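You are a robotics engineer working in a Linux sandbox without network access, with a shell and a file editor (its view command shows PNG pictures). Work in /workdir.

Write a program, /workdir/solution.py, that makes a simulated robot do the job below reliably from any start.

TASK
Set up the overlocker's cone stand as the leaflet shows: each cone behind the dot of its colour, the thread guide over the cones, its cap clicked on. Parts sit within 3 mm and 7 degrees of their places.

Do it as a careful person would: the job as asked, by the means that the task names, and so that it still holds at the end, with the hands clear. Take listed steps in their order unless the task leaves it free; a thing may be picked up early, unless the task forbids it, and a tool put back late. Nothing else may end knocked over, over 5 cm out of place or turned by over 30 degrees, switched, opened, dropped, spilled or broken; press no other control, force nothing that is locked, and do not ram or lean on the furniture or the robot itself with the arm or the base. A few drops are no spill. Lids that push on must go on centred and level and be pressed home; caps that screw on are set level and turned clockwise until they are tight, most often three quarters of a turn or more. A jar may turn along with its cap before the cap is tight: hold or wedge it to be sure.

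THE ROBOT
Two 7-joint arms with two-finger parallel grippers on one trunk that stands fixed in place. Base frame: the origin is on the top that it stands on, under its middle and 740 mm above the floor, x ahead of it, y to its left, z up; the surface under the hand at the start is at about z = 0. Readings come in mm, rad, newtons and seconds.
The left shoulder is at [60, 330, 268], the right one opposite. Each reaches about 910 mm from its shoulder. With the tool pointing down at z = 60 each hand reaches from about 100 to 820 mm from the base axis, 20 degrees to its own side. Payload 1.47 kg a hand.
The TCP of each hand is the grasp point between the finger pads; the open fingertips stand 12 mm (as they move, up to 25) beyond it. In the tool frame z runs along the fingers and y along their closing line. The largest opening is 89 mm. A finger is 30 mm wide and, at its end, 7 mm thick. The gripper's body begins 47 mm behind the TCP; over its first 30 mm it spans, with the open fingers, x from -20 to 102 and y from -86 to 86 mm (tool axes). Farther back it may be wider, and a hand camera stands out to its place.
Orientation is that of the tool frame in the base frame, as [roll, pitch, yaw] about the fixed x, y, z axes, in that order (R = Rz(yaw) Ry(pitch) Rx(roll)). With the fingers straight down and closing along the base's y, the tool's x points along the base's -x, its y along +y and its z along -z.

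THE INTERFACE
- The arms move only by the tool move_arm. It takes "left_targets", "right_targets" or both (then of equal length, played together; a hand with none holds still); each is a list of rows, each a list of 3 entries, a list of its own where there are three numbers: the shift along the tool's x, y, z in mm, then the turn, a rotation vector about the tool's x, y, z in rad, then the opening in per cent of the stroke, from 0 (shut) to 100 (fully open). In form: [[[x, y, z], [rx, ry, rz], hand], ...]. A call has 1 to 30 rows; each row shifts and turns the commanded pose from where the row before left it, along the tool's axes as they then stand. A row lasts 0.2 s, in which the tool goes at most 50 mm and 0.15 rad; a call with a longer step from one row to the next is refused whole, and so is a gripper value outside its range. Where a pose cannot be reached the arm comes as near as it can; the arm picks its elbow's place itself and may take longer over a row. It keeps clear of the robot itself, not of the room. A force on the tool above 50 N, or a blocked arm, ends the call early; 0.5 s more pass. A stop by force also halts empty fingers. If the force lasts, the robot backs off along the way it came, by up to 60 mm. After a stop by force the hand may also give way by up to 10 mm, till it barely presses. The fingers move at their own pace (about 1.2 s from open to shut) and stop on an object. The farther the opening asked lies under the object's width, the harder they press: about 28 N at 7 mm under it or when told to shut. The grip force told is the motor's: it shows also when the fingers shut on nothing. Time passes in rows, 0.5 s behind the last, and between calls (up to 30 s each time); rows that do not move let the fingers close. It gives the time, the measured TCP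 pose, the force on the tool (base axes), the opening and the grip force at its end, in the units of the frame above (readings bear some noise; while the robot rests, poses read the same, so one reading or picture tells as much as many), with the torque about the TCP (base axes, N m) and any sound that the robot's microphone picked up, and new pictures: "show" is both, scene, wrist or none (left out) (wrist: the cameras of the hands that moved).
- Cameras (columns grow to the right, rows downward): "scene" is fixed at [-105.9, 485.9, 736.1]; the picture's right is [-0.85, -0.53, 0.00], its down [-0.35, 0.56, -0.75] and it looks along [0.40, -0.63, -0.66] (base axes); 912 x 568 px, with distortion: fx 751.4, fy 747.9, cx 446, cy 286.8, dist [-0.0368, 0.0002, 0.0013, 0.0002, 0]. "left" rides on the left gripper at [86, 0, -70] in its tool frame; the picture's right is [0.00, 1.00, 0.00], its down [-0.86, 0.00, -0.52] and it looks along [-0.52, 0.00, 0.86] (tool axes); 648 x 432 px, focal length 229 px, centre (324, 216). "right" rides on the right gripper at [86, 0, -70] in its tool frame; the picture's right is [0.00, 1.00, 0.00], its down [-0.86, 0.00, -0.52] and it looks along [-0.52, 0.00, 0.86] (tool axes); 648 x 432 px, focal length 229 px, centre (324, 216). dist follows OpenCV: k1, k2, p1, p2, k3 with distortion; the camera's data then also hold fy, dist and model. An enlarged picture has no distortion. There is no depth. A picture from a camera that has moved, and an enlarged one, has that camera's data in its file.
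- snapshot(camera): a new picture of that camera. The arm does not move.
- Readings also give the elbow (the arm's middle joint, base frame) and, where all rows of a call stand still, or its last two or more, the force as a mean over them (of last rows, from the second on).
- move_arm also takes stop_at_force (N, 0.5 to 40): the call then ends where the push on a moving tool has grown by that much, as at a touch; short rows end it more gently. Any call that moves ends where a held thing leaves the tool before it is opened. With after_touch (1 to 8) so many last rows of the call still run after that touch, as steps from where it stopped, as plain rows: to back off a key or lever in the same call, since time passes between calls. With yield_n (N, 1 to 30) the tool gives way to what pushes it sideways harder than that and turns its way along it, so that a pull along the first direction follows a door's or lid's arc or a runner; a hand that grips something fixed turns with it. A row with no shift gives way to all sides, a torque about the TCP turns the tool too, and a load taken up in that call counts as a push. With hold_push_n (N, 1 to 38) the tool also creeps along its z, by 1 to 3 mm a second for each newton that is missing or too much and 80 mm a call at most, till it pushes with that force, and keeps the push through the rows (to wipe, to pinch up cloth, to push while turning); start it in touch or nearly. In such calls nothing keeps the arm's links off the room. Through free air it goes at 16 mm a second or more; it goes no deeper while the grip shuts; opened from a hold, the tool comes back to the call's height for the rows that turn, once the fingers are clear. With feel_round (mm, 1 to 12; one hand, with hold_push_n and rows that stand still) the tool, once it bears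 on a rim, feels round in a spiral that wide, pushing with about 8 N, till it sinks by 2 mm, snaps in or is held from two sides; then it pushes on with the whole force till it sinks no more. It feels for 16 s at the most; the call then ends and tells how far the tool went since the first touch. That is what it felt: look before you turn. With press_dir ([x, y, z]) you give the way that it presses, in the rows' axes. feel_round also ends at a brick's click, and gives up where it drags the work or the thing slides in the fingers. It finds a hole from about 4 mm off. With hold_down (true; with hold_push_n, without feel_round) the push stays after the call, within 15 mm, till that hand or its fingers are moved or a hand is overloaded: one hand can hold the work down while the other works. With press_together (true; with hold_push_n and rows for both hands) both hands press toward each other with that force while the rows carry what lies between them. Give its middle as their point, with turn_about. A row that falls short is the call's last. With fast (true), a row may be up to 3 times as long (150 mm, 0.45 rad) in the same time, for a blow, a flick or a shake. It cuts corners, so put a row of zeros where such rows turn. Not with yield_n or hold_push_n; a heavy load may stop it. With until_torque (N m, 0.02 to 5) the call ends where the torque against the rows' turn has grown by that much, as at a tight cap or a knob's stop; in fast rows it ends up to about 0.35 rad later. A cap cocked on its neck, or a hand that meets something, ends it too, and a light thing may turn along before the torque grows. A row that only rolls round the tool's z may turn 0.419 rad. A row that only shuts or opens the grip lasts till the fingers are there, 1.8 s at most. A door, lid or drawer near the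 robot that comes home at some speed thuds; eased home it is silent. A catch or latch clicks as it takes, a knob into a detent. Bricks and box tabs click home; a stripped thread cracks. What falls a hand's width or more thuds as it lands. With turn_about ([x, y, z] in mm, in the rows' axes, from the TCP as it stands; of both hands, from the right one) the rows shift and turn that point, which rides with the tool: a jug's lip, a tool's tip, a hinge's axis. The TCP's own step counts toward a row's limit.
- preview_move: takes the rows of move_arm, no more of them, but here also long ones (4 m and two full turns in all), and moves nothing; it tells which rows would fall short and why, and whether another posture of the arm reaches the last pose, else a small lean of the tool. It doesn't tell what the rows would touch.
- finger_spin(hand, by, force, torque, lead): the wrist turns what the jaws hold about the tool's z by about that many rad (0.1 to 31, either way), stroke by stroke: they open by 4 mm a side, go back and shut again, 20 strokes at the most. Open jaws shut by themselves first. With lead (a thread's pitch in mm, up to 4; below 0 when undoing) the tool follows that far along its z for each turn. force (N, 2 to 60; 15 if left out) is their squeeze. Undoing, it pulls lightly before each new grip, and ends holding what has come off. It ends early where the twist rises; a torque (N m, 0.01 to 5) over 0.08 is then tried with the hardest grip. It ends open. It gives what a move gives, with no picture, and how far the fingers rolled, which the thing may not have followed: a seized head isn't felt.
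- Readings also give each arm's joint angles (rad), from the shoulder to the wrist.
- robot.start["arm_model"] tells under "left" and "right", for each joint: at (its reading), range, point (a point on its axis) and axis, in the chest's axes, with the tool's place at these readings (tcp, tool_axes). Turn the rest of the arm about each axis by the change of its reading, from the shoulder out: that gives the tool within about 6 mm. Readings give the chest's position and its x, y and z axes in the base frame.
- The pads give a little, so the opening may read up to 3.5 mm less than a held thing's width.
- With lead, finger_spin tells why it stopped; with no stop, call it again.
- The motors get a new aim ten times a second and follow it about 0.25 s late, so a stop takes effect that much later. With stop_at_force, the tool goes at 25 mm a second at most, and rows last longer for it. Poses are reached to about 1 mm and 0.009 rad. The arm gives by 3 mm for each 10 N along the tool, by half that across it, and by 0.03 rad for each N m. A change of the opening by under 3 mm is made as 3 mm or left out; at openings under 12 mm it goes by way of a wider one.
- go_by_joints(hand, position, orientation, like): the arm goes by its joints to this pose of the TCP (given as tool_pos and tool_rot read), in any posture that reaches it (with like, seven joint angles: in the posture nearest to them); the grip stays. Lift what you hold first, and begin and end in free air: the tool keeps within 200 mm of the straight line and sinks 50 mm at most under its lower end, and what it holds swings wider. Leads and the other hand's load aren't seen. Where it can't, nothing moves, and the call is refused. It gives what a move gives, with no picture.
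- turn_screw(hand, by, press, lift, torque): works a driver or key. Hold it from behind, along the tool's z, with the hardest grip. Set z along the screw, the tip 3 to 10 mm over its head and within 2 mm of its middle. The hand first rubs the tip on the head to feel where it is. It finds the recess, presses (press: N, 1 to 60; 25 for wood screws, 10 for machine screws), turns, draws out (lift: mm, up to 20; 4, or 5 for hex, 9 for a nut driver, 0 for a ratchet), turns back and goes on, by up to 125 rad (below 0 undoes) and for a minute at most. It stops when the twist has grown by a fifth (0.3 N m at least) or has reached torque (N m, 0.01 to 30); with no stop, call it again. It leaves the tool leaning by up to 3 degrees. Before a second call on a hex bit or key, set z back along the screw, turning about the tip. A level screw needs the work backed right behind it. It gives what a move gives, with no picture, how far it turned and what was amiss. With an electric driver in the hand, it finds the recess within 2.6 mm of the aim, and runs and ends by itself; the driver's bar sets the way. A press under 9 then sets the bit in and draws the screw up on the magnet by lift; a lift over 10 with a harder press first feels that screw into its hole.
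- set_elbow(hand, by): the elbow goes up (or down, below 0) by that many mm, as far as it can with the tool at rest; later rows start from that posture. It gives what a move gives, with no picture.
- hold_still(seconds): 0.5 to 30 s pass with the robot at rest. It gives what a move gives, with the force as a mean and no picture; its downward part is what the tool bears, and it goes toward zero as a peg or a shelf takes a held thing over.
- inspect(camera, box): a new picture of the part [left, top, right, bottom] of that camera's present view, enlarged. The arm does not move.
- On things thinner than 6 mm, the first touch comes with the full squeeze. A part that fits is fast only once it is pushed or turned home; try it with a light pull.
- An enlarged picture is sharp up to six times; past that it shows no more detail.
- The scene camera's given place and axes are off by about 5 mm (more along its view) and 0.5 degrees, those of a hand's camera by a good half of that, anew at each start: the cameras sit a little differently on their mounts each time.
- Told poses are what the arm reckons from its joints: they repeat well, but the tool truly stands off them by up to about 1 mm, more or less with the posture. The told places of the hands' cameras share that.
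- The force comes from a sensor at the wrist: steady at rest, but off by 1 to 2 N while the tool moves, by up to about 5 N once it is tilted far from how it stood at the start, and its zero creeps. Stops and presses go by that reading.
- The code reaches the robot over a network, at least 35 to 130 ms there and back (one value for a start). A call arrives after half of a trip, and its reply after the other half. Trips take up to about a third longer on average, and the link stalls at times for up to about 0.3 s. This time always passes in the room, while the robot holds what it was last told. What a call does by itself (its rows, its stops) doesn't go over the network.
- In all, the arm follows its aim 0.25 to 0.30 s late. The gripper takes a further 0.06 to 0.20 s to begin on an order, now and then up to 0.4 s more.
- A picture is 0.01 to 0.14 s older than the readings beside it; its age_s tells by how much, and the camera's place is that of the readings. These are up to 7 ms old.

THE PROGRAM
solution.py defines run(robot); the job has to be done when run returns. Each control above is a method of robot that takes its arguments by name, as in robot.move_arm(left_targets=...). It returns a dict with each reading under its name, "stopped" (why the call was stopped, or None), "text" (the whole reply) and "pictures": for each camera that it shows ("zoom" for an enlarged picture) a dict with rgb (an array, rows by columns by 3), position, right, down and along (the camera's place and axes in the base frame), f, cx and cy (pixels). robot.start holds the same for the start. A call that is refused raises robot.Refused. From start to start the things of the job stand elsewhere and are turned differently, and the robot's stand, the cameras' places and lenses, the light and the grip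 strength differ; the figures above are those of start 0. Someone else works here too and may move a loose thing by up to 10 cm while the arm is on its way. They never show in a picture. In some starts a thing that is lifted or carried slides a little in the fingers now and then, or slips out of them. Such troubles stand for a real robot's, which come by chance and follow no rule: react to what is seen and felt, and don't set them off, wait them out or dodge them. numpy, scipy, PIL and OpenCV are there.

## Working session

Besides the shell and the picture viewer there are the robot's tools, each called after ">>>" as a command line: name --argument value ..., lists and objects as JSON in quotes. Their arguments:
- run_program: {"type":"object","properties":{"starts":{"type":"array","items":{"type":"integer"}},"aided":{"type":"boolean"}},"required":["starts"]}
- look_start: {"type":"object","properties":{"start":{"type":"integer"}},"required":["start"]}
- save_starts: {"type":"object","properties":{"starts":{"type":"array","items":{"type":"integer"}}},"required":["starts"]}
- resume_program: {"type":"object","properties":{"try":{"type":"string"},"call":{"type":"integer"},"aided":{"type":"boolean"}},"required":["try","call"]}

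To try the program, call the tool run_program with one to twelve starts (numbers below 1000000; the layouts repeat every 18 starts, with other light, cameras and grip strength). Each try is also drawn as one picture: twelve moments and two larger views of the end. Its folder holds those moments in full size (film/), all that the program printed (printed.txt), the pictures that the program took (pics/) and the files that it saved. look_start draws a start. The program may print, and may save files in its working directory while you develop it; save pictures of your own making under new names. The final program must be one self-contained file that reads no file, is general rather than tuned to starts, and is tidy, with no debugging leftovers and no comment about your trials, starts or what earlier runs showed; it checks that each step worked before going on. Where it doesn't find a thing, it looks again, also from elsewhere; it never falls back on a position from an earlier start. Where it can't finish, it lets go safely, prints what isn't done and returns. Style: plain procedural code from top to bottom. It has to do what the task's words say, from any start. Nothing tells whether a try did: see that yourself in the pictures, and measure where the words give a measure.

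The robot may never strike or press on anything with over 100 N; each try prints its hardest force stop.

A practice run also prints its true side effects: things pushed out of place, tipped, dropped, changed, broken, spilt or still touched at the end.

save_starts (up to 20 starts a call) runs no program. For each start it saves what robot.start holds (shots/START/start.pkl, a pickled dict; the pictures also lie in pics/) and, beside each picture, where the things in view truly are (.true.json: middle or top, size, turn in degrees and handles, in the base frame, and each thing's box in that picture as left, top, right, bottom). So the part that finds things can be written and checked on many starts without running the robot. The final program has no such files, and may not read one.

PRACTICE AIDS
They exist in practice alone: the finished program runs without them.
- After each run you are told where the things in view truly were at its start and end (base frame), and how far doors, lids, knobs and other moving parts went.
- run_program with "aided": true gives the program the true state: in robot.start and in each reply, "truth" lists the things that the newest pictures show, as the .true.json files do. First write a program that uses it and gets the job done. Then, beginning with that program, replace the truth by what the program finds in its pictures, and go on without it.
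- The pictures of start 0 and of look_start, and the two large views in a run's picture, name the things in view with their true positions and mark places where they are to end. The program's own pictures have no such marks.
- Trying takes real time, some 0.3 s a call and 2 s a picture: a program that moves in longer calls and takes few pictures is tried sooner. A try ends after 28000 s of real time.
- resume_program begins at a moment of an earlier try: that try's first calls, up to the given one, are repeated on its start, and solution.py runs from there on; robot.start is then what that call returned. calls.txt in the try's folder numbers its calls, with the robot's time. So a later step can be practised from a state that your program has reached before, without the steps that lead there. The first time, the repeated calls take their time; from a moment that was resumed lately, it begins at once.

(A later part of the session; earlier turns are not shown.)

View /workdir/tmp/m.png

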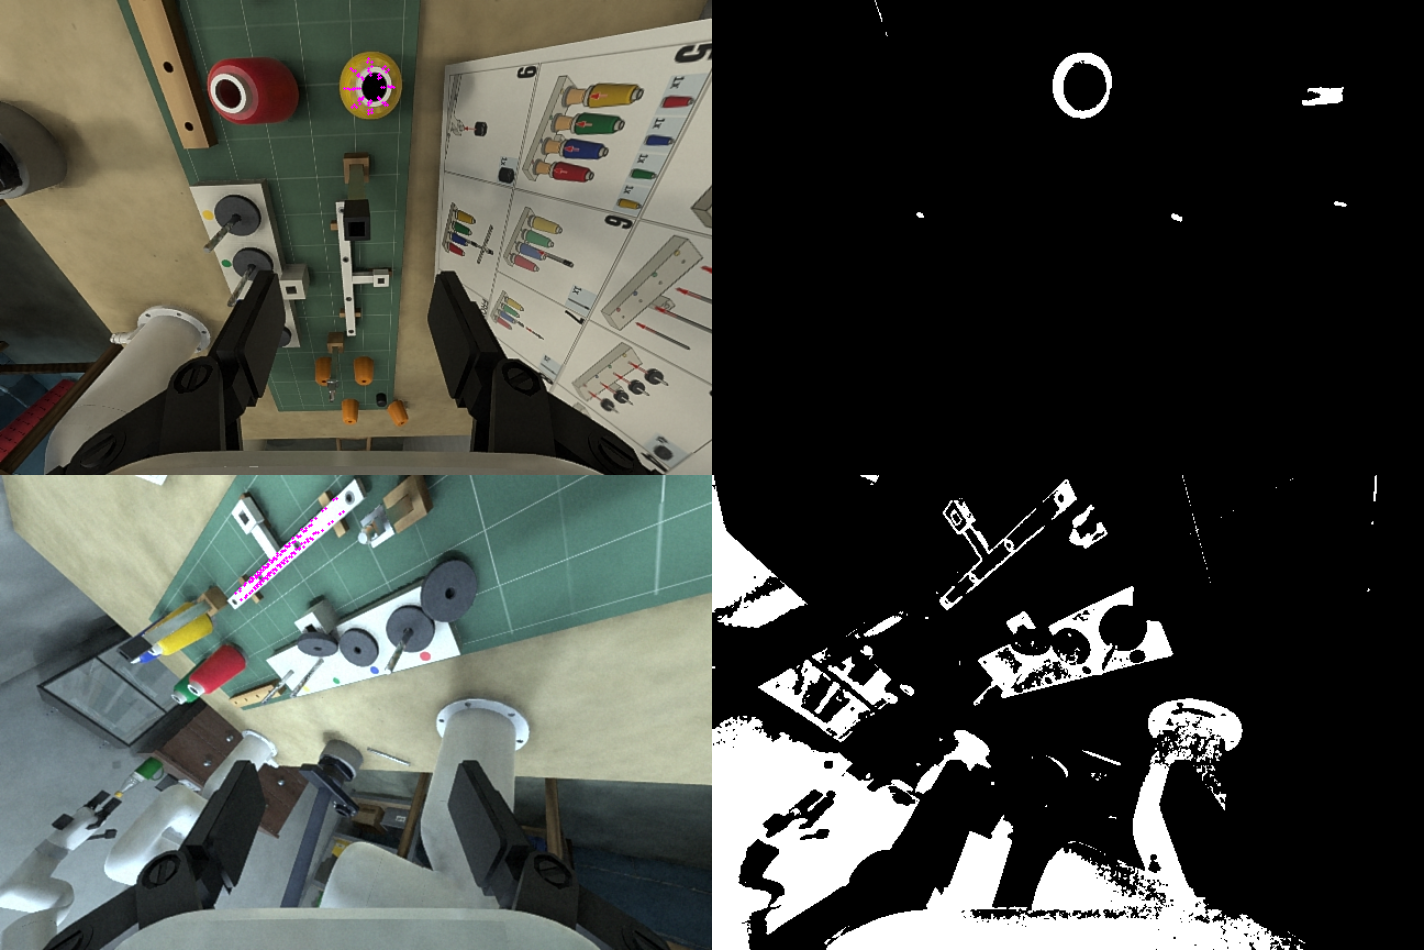

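```bash
cd /workdir && wc -l src/* && cat build.sh
```

```text
  204 src/a_parts.py
  230 src/b_motion.py
  187 src/c1_fit.py
  259 src/c2_find.py
  278 src/c3_look.py
  200 src/d_plan.py
  330 src/e_job.py
   52 src/z_dev.py
   46 src/z_rec.py
 1786 total
#!/bin/bash
cd /workdir/src
MAIN="a_parts.py b_motion.py c1_fit.py c2_find.py c3_look.py d_plan.py e_job.py"
case $1 in
 dev) cat $MAIN z_rec.py z_dev.py > ../solution.py; [ -n "$2" ] && echo "$2" >> ../solution.py;;
 final) cat $MAIN > ../solution.py;;
esac
python3 -m py_compile ../solution.py && wc -l ../solution.py
```

```bash
cd /workdir && cat src/a_parts.py src/b_motion.py
```

```text
"""Sets up the overlocker's cone stand in the order of its leaflet.

Every part goes through the same round: find it with a hand camera, measure it from close by,
take it, measure it in the fingers, measure its seat, ease it in by feel, and look at the result.
Lengths are in mm and angles in rad. A pose is a 4 x 4 matrix in the base frame; a part's own
frame has its origin in the middle of its foot and z along its axis.
"""
from itertools import permutations
from types import SimpleNamespace

import cv2
import numpy as np
from scipy.optimize import least_squares
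from scipy.spatial import ConvexHull, KDTree
from scipy.spatial.transform import Rotation


class Mishap(Exception):
    """A move or a check went wrong; the step is taken up again from a fresh look."""


# ---------------------------------------------------------------- poses

def shift(x=0.0, y=0.0, z=0.0):
    pose = np.eye(4)
    pose[:3, 3] = x, y, z
    return pose


def turn(x=0.0, y=0.0, z=0.0):
    pose = np.eye(4)
    pose[:3, :3] = cv2.Rodrigues(np.array([x, y, z], float))[0]
    return pose


def inverse(pose):
    return np.linalg.inv(pose)


def moved(pose, points):
    return np.asarray(points, float) @ pose[:3, :3].T + pose[:3, 3]


def unit(vector):
    return vector / (np.linalg.norm(vector, axis=-1, keepdims=True) + 1e-9)


def wrapped(angle):
    return (angle + np.pi) % (2 * np.pi) - np.pi


def apart(one, other):
    """The level distance between two poses."""
    return np.linalg.norm(one[:2, 3] - other[:2, 3])


def lean(pose):
    return np.arccos(np.clip(pose[2, 2], -1, 1))


def heading(pose):
    return np.arctan2(-pose[0, 1], pose[1, 1])


# ---------------------------------------------------------------- the parts

def disc(radius, z, x=0.0, y=0.0):
    angles = np.linspace(0, 2 * np.pi, 40, endpoint=False)
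    return np.c_[x + radius * np.cos(angles), y + radius * np.sin(angles), np.full(40, z)]


def oblong(length, width, z, x=0.0, y=0.0):
    corners = np.array([[1, 1], [-1, 1], [-1, -1], [1, -1]]) * [length / 2, width / 2] + [x, y]
    return np.c_[corners, np.full(4, z)]


def turned(*profile):
    """A convex round body from (radius, height) pairs."""
    return [disc(radius, z) for radius, z in profile]


def block(length, width, bottom, top, x=0.0, y=0.0):
    return [oblong(length, width, bottom, x, y), oblong(length, width, top, x, y)]


PLATE = 22.0                                # thickness of the stand's base plate
SLOTS = (-114.0, -38.0, 38.0, 114.0)        # the pins' places along the plate
DOT = -40.0                                 # from a pin to its coloured dot
SOCKET = 50.0                               # from the row of pins to the mast
RACK = (-78.0, -26.0, 26.0, 78.0)           # the pins' places along their rack
REST = 12.0                                 # the height of the rests that the guide comes on
DOUBTFUL = 0.45                             # a fit that scores less may be a shadow or a stain
COLOURS = ('red', 'blue', 'green', 'yellow')

# Each shape is a list of convex bodies from the bottom up, each with the edges on its end faces.
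SHAPES = {
    'mat': [(block(278, 858, 0, 9), [oblong(278, 858, 9)])],
    'plate': [(block(86, 304, 0, PLATE, -7),
               [oblong(86, 304, PLATE, -7)] + [disc(radius, PLATE, x, y) for radius, x in ((4.3, 0), (7, DOT))
                                               for y in SLOTS]),
              (block(32, 36, 0, 40, 52), [oblong(32, 36, 40, 52), oblong(14.6, 14.6, 40, SOCKET)])],
    'rack': [(block(30, 200, 0, 21), [oblong(30, 200, 21)] + [disc(4.4, 21, 0, y) for y in RACK])],
    'low block': [(block(28, 28, 0, 24), [oblong(28, 28, 24)])],
    'tall block': [(block(28, 28, 0, 30), [oblong(28, 28, 30)])],
    'rests': [(block(36, 10, 0, REST, x, y), []) for x, y in ((0, 0), (-50, 84), (-50, -84))],
    'pin': [(turned((2.8, 0), (3.95, 1.8), (3.95, 98.2), (2.8, 100)), [disc(2.8, 0), disc(2.8, 100)])],
    'felt': [(turned((26, 0), (26.9, 1), (26.9, 9), (26, 10)), [disc(26, 10), disc(5.9, 10)])],
    'holder': [(turned((21, 0), (16.9, 33.6), (13, 38)), [disc(21, 0), disc(6.5, 0), disc(13, 38), disc(4.45, 38)])],
    'cone': [(turned((26.4, 0), (28.9, 15.5), (20.8, 97.4), (17.4, 102)), []),
             (turned((12.9, 102), (11.75, 112)), [disc(11.75, 112), disc(8.6, 112)])],
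    'thick mast': [([oblong(11.2, 11.2, 0)] + block(13.8, 13.8, 3, 136), []),
                   (block(17.5, 17.5, 136, 165), [oblong(17.5, 17.5, 165), oblong(10.6, 10.6, 165)])],
    'thin mast': [([oblong(7.2, 7.2, 0)] + block(9.8, 9.8, 3, 86), []),
                  (block(17.7, 17.7, 86, 89), [oblong(17.7, 17.7, 89)]),
                  (block(9.8, 9.8, 89, 101.5), [oblong(9.8, 9.8, 101.5)]),
                  (turned((4, 101.5), (4, 111.4), (2.9, 114)), [disc(2.9, 114)])],
    'guide': [(block(14, 248, 0, 10, -50), [oblong(14, 248, 10, -50)]),
              (block(32, 14, 0, 10, -27), []),
              (block(22, 22, 0, 14), [oblong(22, 22, 14), oblong(10.4, 10.4, 14)])],
    'cap': [(turned((11.8, 0), (11.8, 17.5), (9.9, 20)), [disc(11.8, 0), disc(5.6, 0), disc(11.8, 17.5), disc(9.9, 20)])],
}

# How a part is handled. height: its length; sides: in how many ways it fits (0 if it is round);
# tips: where on it the fingertips go; width: what it measures there; waist and girth: the same when it
# is found lying; widest: the most that a good grip reads; wide or narrow, and squeeze: the openings
# before and in the grip; depth: how far it slides from the mouth of its seat to the bottom; short: how
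# far above the bottom it is let go; gaps: from how high over the mouth it is lined up.
HANDLING = {
    'pin': SimpleNamespace(height=100, sides=0, tips=56, width=8, waist=30, girth=8, widest=11,
                           wide=30, narrow=15, squeeze=0, depth=18, short=0, gaps=[30]),
    'felt': SimpleNamespace(height=10, sides=0, tips=0.5, width=50, waist=0.5, girth=50, widest=56,
                            wide=68, narrow=60, squeeze=49, depth=82, short=16, gaps=[55]),
    'holder': SimpleNamespace(height=38, sides=0, tips=14, width=38, waist=8, girth=38, widest=45,
                              wide=56, narrow=48, squeeze=0, depth=72, short=0, gaps=[50]),
    'cone': SimpleNamespace(height=112, sides=0, tips=76, width=46, waist=52, girth=49, widest=56,
                            wide=66, narrow=57, squeeze=0, depth=72, short=0, gaps=[85]),
    'thick mast': SimpleNamespace(height=165, sides=4, tips=137, width=18, waist=78, girth=14, widest=20.5,
                                  wide=40, narrow=24, squeeze=0, depth=31.7, short=0, gaps=[60, 15]),
    'thin mast': SimpleNamespace(height=114, sides=4, tips=92, width=10, waist=33, girth=14, widest=12.5,
                                 wide=32, narrow=18, squeeze=0, depth=27, short=0, gaps=[45, 9]),
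    'guide': SimpleNamespace(height=14, sides=1, tips=2, width=22, waist=2, girth=22, widest=25,
                             wide=44, narrow=28, squeeze=0, depth=25, short=0, gaps=[45]),
    'cap': SimpleNamespace(height=20, sides=0, tips=5, width=24, waist=2, girth=23, widest=27,
                           wide=42, narrow=30, squeeze=0, depth=11, short=0, gaps=[35]),
    'fingertips': SimpleNamespace(sides=0, width=0, wide=0, narrow=0),
}
STANDS_ALONE = ('felt', 'holder', 'cone', 'cap')
COMES_IN = {'pin': 'rack', 'thick mast': 'tall block', 'thin mast': 'low block', 'guide': 'rests'}
RESTS_ON = {'pin': 'plate', 'felt': 'pin', 'holder': 'pin', 'cone': 'plate',
            'thick mast': 'plate', 'thin mast': 'thick mast', 'guide': 'thin mast', 'cap': 'thin mast'}
FOOT = {'pin': 4, 'felt': 18, 'holder': 28, 'cone': 32,         # how high over the foot of what it rests on
        'thick mast': 8.3, 'thin mast': 138, 'guide': 89, 'cap': 103}
SAG = np.array([-6, 0, 0, 0, -0.1, 0])      # how the guide's weight leans it within the play of the masts


def thing(kind, pose, colour=None, score=0.0):
    return SimpleNamespace(kind=kind, pose=pose, colour=colour, score=score)


def middle(item):
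    """The middle of a thing's main body."""
    return moved(item.pose, MIDDLES[item.kind])


def forget(job, item):
    job.things = [other for other in job.things if other is not item]


def like_things(job):
    """The loose parts of the kind that is wanted now."""
    return [item for item in job.things if (item.kind, item.colour) == job.wanted]


def seat_of(job, kind, slot):
    """Where a part's foot belongs."""
    if RESTS_ON[kind] != 'plate':
        return job.fitted[RESTS_ON[kind], slot].pose @ shift(z=FOOT[kind])
    return job.plate.pose @ (shift(SOCKET, 0, FOOT[kind]) if kind == 'thick mast' else shift(0, SLOTS[slot], FOOT[kind]))


def along_edges(ring, spacing):
    """Points along a closed line, at most about `spacing` from each other."""
    sides = np.roll(ring, -1, axis=0) - ring
    counts = np.ceil(np.linalg.norm(sides, axis=1) / spacing).astype(int)
    side = np.repeat(np.arange(len(ring)), counts)
    share = (np.arange(len(side)) - (np.cumsum(counts) - counts)[side]) / counts[side]
    return ring[side] + share[:, None] * sides[side]


def skin(kind):
    """Points all over a shape's sides, for keeping clear of it."""
    points = []
    for rings, _ in SHAPES[kind]:
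        for low, high in zip(rings, rings[1:]):
            for ring in np.linspace(low, high, 2 + int((high[0, 2] - low[0, 2]) / 12)):
                points.append(along_edges(ring, 8) if len(ring) == 4 else ring[::2])
    return np.vstack(points)


SKINS = {kind: skin(kind) for kind in SHAPES}
CORNERS = {kind: np.vstack([ring for rings, _ in shape for ring in rings]) for kind, shape in SHAPES.items()}
MIDDLES = {kind: (shape[0][0][0] + shape[0][0][-1]).mean(axis=0) / 2 for kind, shape in SHAPES.items()}


# ---------------------------------------------------------------- moving the arms

SHOULDERS = {'left': np.array([60.0, 330.0, 268.0]), 'right': np.array([60.0, -330.0, 268.0])}
FEET = {'left': (60.0, 330.0), 'right': (60.0, -330.0), 'trunk': (0.0, 0.0)}
OUTWARD = {'left': 1, 'right': -1}
OTHER = {'left': 'right', 'right': 'left'}
UPPER_ARM, FOREARM, WRIST_OFFSET, HAND_LENGTH = 297.7, 351.2, 76.0, 247.0
STROKE = 89.2
BULGES = np.array([[90, 0, -80], [0, 65, -40], [0, -65, -40], [-37, 0, -110]])      # camera, knuckles, back
DOWN = turn(y=np.pi)                        # fingers straight down, closing along the base's y


def fingertips(opening):
    """How far the fingertips stand beyond the TCP."""
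    return np.sqrt(55 ** 2 - (opening / 2 - 8.2) ** 2) - 30


def bearing(hand, pose):
    return np.arctan2(pose[1, 3] - SHOULDERS[hand][1], pose[0, 3] - SHOULDERS[hand][0])


def radius(hand, pose):
    return np.linalg.norm(pose[:2, 3] - SHOULDERS[hand][:2])


def around(hand, angle, distance, z, twist):
    """A downward tool pose given about the arm's own axis; twist 0 has the camera on the inside."""
    return shift(*SHOULDERS[hand][:2], z) @ turn(z=angle) @ shift(distance) @ turn(z=twist) @ DOWN


def posture(hand, tool, flipped):
    """The arm with its elbow up at this tool pose, or None if it is too near a limit there.

    With the wrist flipped over, the hand gets close to the arm's own base but less far out.
    """
    if np.linalg.norm(moved(tool, BULGES)[:, :2] - FEET[hand], axis=1).min() < 97:
        return None
    axis = tool[:3, 2]
    back = tool[:3, 3] - HAND_LENGTH * axis - SHOULDERS[hand]
    forearm = unit(back * [1, 1, 0])
    for _ in range(5):
        wrist = back + (1 if flipped else -1) * WRIST_OFFSET * unit(forearm - forearm @ axis * axis)
        span = np.linalg.norm(wrist)
        if not 172 < span < 632:
            return None
        q1 = np.arctan2(wrist[1], wrist[0])
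        q2 = (np.arctan2(np.hypot(*wrist[:2]), wrist[2]) - 0.1773
              - np.arccos((UPPER_ARM ** 2 + span ** 2 - FOREARM ** 2) / (2 * UPPER_ARM * span)))
        q4 = np.arccos((span ** 2 - UPPER_ARM ** 2 - FOREARM ** 2) / (2 * UPPER_ARM * FOREARM)) + 0.4
        frame = (turn(z=q1) @ turn(y=q2 + q4))[:3, :3]
        forearm = frame[:, 2]
    rest = frame.T @ tool[:3, :3] * [-1, -1, 1]
    mirror = -OUTWARD[hand]
    q5 = mirror * np.arctan2(rest[1, 2], rest[0, 2])
    q6 = np.arccos(np.clip(rest[2, 2], -1, 1))
    q7 = mirror * np.arctan2(rest[2, 1], -rest[2, 0])
    if flipped:
        if not -1.2 < q5 < 0.25 or q6 > 1.6:
            return None
        q5, q6, q7 = min(q5 + np.pi, 2.85), -q6, wrapped(q7 + np.pi)
    if abs(q7) > (2.75 if flipped else 2.85) or abs(q5) > 2.85 or not 0.15 < abs(q6) < 2.6 or abs(q1) > 2.6:
        return None
    return SimpleNamespace(angles=[mirror * q1, q2, 0, q4, q5, q6, q7], span=span,
                           wrist=wrist + SHOULDERS[hand], forearm=forearm)


def tool_pose(job, hand):
    pose = shift(*job.now[hand + '_tool_pos'])
    pose[:3, :3] = Rotation.from_euler('xyz', job.now[hand + '_tool_rot']).as_matrix()
    return pose


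def command(job, hand, control, /, **arguments):
    """Runs one control that moves an arm, and returns why it stopped early ('' if it did not)."""
    job.now = control(**arguments)
    stopped = job.now['stopped'] or ''
    job.heard += ' ' + str(job.now.get('heard', ''))
    job.aim[hand] = tool_pose(job, hand)
    if 'left the tool' in stopped and job.held:
        raise Mishap('it slipped out of the fingers')
    if 'out of reach' in job.now['text']:
        raise Mishap(f'the {hand} arm fell short')
    return stopped


def rows_to(job, hand, goal, step):
    """Equal rows that lead straight from the commanded pose to the goal."""
    start = job.aim[hand]
    way = start[:3, :3].T @ (goal[:3, 3] - start[:3, 3])
    spin = Rotation.from_matrix(start[:3, :3].T @ goal[:3, :3]).as_rotvec()
    count = 1 + int(max(np.linalg.norm(way) / step, np.linalg.norm(spin) / 0.14))
    return [[(turn(*spin * i / count)[:3, :3].T @ way / count).tolist(), (spin / count).tolist(),
             min(100.0, job.opening[hand] / STROKE * 100)] for i in range(count)]


def line(job, hand, goal, step=45, touch=None):
    """Moves straight to the goal. With `touch` (N) it ends at a contact, and then returns True."""
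    start = job.aim[hand]
    rows = rows_to(job, hand, goal, step)
    guard = {'stop_at_force': touch} if touch else {}
    for first in range(0, len(rows), 30):
        stopped = command(job, hand, job.robot.move_arm, **{hand + '_targets': rows[first:first + 30]}, **guard)
        if stopped and not touch:
            raise Mishap('the hand met something on its way')
        if stopped:
            if "row's line" in stopped:
                way = unit(goal[:3, 3] - start[:3, 3])
                reached = start[:3, 3] + way * ((job.aim[hand][:3, 3] - start[:3, 3]) @ way)
                job.aim[hand] = shift(*reached - goal[:3, 3]) @ goal
            return True
    if np.linalg.norm(job.aim[hand][:3, 3] - goal[:3, 3]) < 2.5:
        job.aim[hand] = goal
    return False


def in_reach(job, hand, goal):
    rows = rows_to(job, hand, goal, 45)
    return 'every row is in reach' in job.robot.preview_move(**{hand + '_targets': rows})['text']


def set_fingers(job, hand, opening):
    aim = job.aim[hand]
    job.opening[hand] = opening
    for _ in range(2):
        stopped = command(job, hand, job.robot.move_arm, **{hand + '_targets': rows_to(job, hand, job.aim[hand], 1)})
        if 'left the tool' not in stopped:
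            break
    job.aim[hand] = aim


def press(job, hand, seat, force, seconds=1.2, **options):
    """Pushes down along a seat's axis."""
    rows = rows_to(job, hand, job.aim[hand], 1) * round(seconds / 0.2)
    way = -seat[:3, 2] @ job.aim[hand][:3, :3]
    if way[2] < 0.98:
        options['press_dir'] = way.tolist()
    command(job, hand, job.robot.move_arm, **{hand + '_targets': rows}, hold_push_n=force, **options)


def arc(hand, start, goal, flipped, count):
    """Poses on the way round the arm's own axis, with the wrist rolling through its free range."""
    ends = []
    for pose in (start, goal):
        twist = heading(pose) - bearing(hand, pose)
        place = [bearing(hand, pose), radius(hand, pose), pose[2, 3], wrapped(twist) if flipped else twist % (2 * np.pi)]
        slant = inverse(around(hand, *place)) @ pose
        ends.append(np.r_[place, Rotation.from_matrix(slant[:3, :3]).as_rotvec()])
    return [around(hand, *place[:4]) @ turn(*place[4:]) for place in np.linspace(*ends, count + 1)[1:]]


def by_joints(job, hand, goal, flipped):
    """Goes to a pose by the joints, which also puts the elbow back up. Returns False if it cannot."""
    arm = posture(hand, goal, flipped)
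    if arm is None:
        return False
    try:
        stopped = command(job, hand, job.robot.go_by_joints, hand=hand, position=goal[:3, 3].tolist(),
                          orientation=Rotation.from_matrix(goal[:3, :3]).as_euler('xyz').tolist(),
                          like=[float(angle) for angle in arm.angles])
    except job.robot.Refused:
        return False
    if stopped:
        raise Mishap('the arm met something on its way')
    job.aim[hand] = goal
    return True


def leaning(hand, pose):
    """The pose leant sideways, which takes a flipped wrist off its limit."""
    angle = bearing(hand, pose)
    place = shift(*pose[:3, 3])
    return place @ turn(*0.2 * OUTWARD[hand] * np.array([np.cos(angle), np.sin(angle), 0])) @ inverse(place) @ pose


def swing(job, hand, goal, flipped):
    """Goes to a pose through free air: by the joints, or else in short legs, some of them by rows."""
    legs = 1 + int(abs(bearing(hand, goal) - bearing(hand, job.aim[hand])) / 1.4)
    if all(by_joints(job, hand, pose, flipped) for pose in arc(hand, job.aim[hand], goal, flipped, legs)):
        return
    way = arc(hand, job.aim[hand], goal, flipped, 3)
    if flipped and is_flipped(job, hand):
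        way = [leaning(hand, pose) for pose in [job.aim[hand]] + way] + [goal]
    for pose in way:
        if not by_joints(job, hand, pose, flipped):
            if flipped == is_flipped(job, hand) and in_reach(job, hand, pose):
                line(job, hand, pose)
            elif pose is way[-1]:
                raise Mishap(f'the {hand} arm cannot go there')


def is_flipped(job, hand):
    return job.now[hand + '_joint angles'][5] < 0


def raised(job, tool, hang=25.0):
    """The tool lifted till what hangs under it passes over everything."""
    return shift(z=job.tallest + 55 + hang - tool[2, 3]) @ tool


def rise(job, hand, hang=25.0):
    """Lifts the hand straight up, or aslant where the arm cannot."""
    high = raised(job, job.aim[hand], hang)
    if high[2, 3] > job.aim[hand][2, 3] + 5:
        outward = unit(high[:2, 3] - FEET[hand])
        goals = (shift(*size * outward) @ high for size in (0, 25, -25, 80, -80))
        line(job, hand, next((goal for goal in goals if in_reach(job, hand, goal)), high))


def sideways(job, hand):
    """The nearer of the two twists that suit the wrist both ways round."""
    twist = wrapped(heading(job.aim[hand]) - bearing(hand, job.aim[hand]))
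    return np.pi / 2 if twist > 0 else -np.pi / 2


def park(job, hand):
    swing(job, hand, around(hand, 1.3 * OUTWARD[hand], 450, 330, sideways(job, hand)), is_flipped(job, hand))


def travel(job, hand, goal, flipped):
    """Brings a raised hand to another raised pose, after the other arm has made way."""
    for other in job.at_work - {hand}:
        park(job, other)
    job.at_work = {hand}
    if flipped != is_flipped(job, hand):
        open_air = around(hand, np.clip(bearing(hand, goal), -0.7, 0.7), 330, 370, sideways(job, hand))
        swing(job, hand, open_air, not flipped)
        swing(job, hand, open_air, flipped)
    swing(job, hand, goal, flipped)
```

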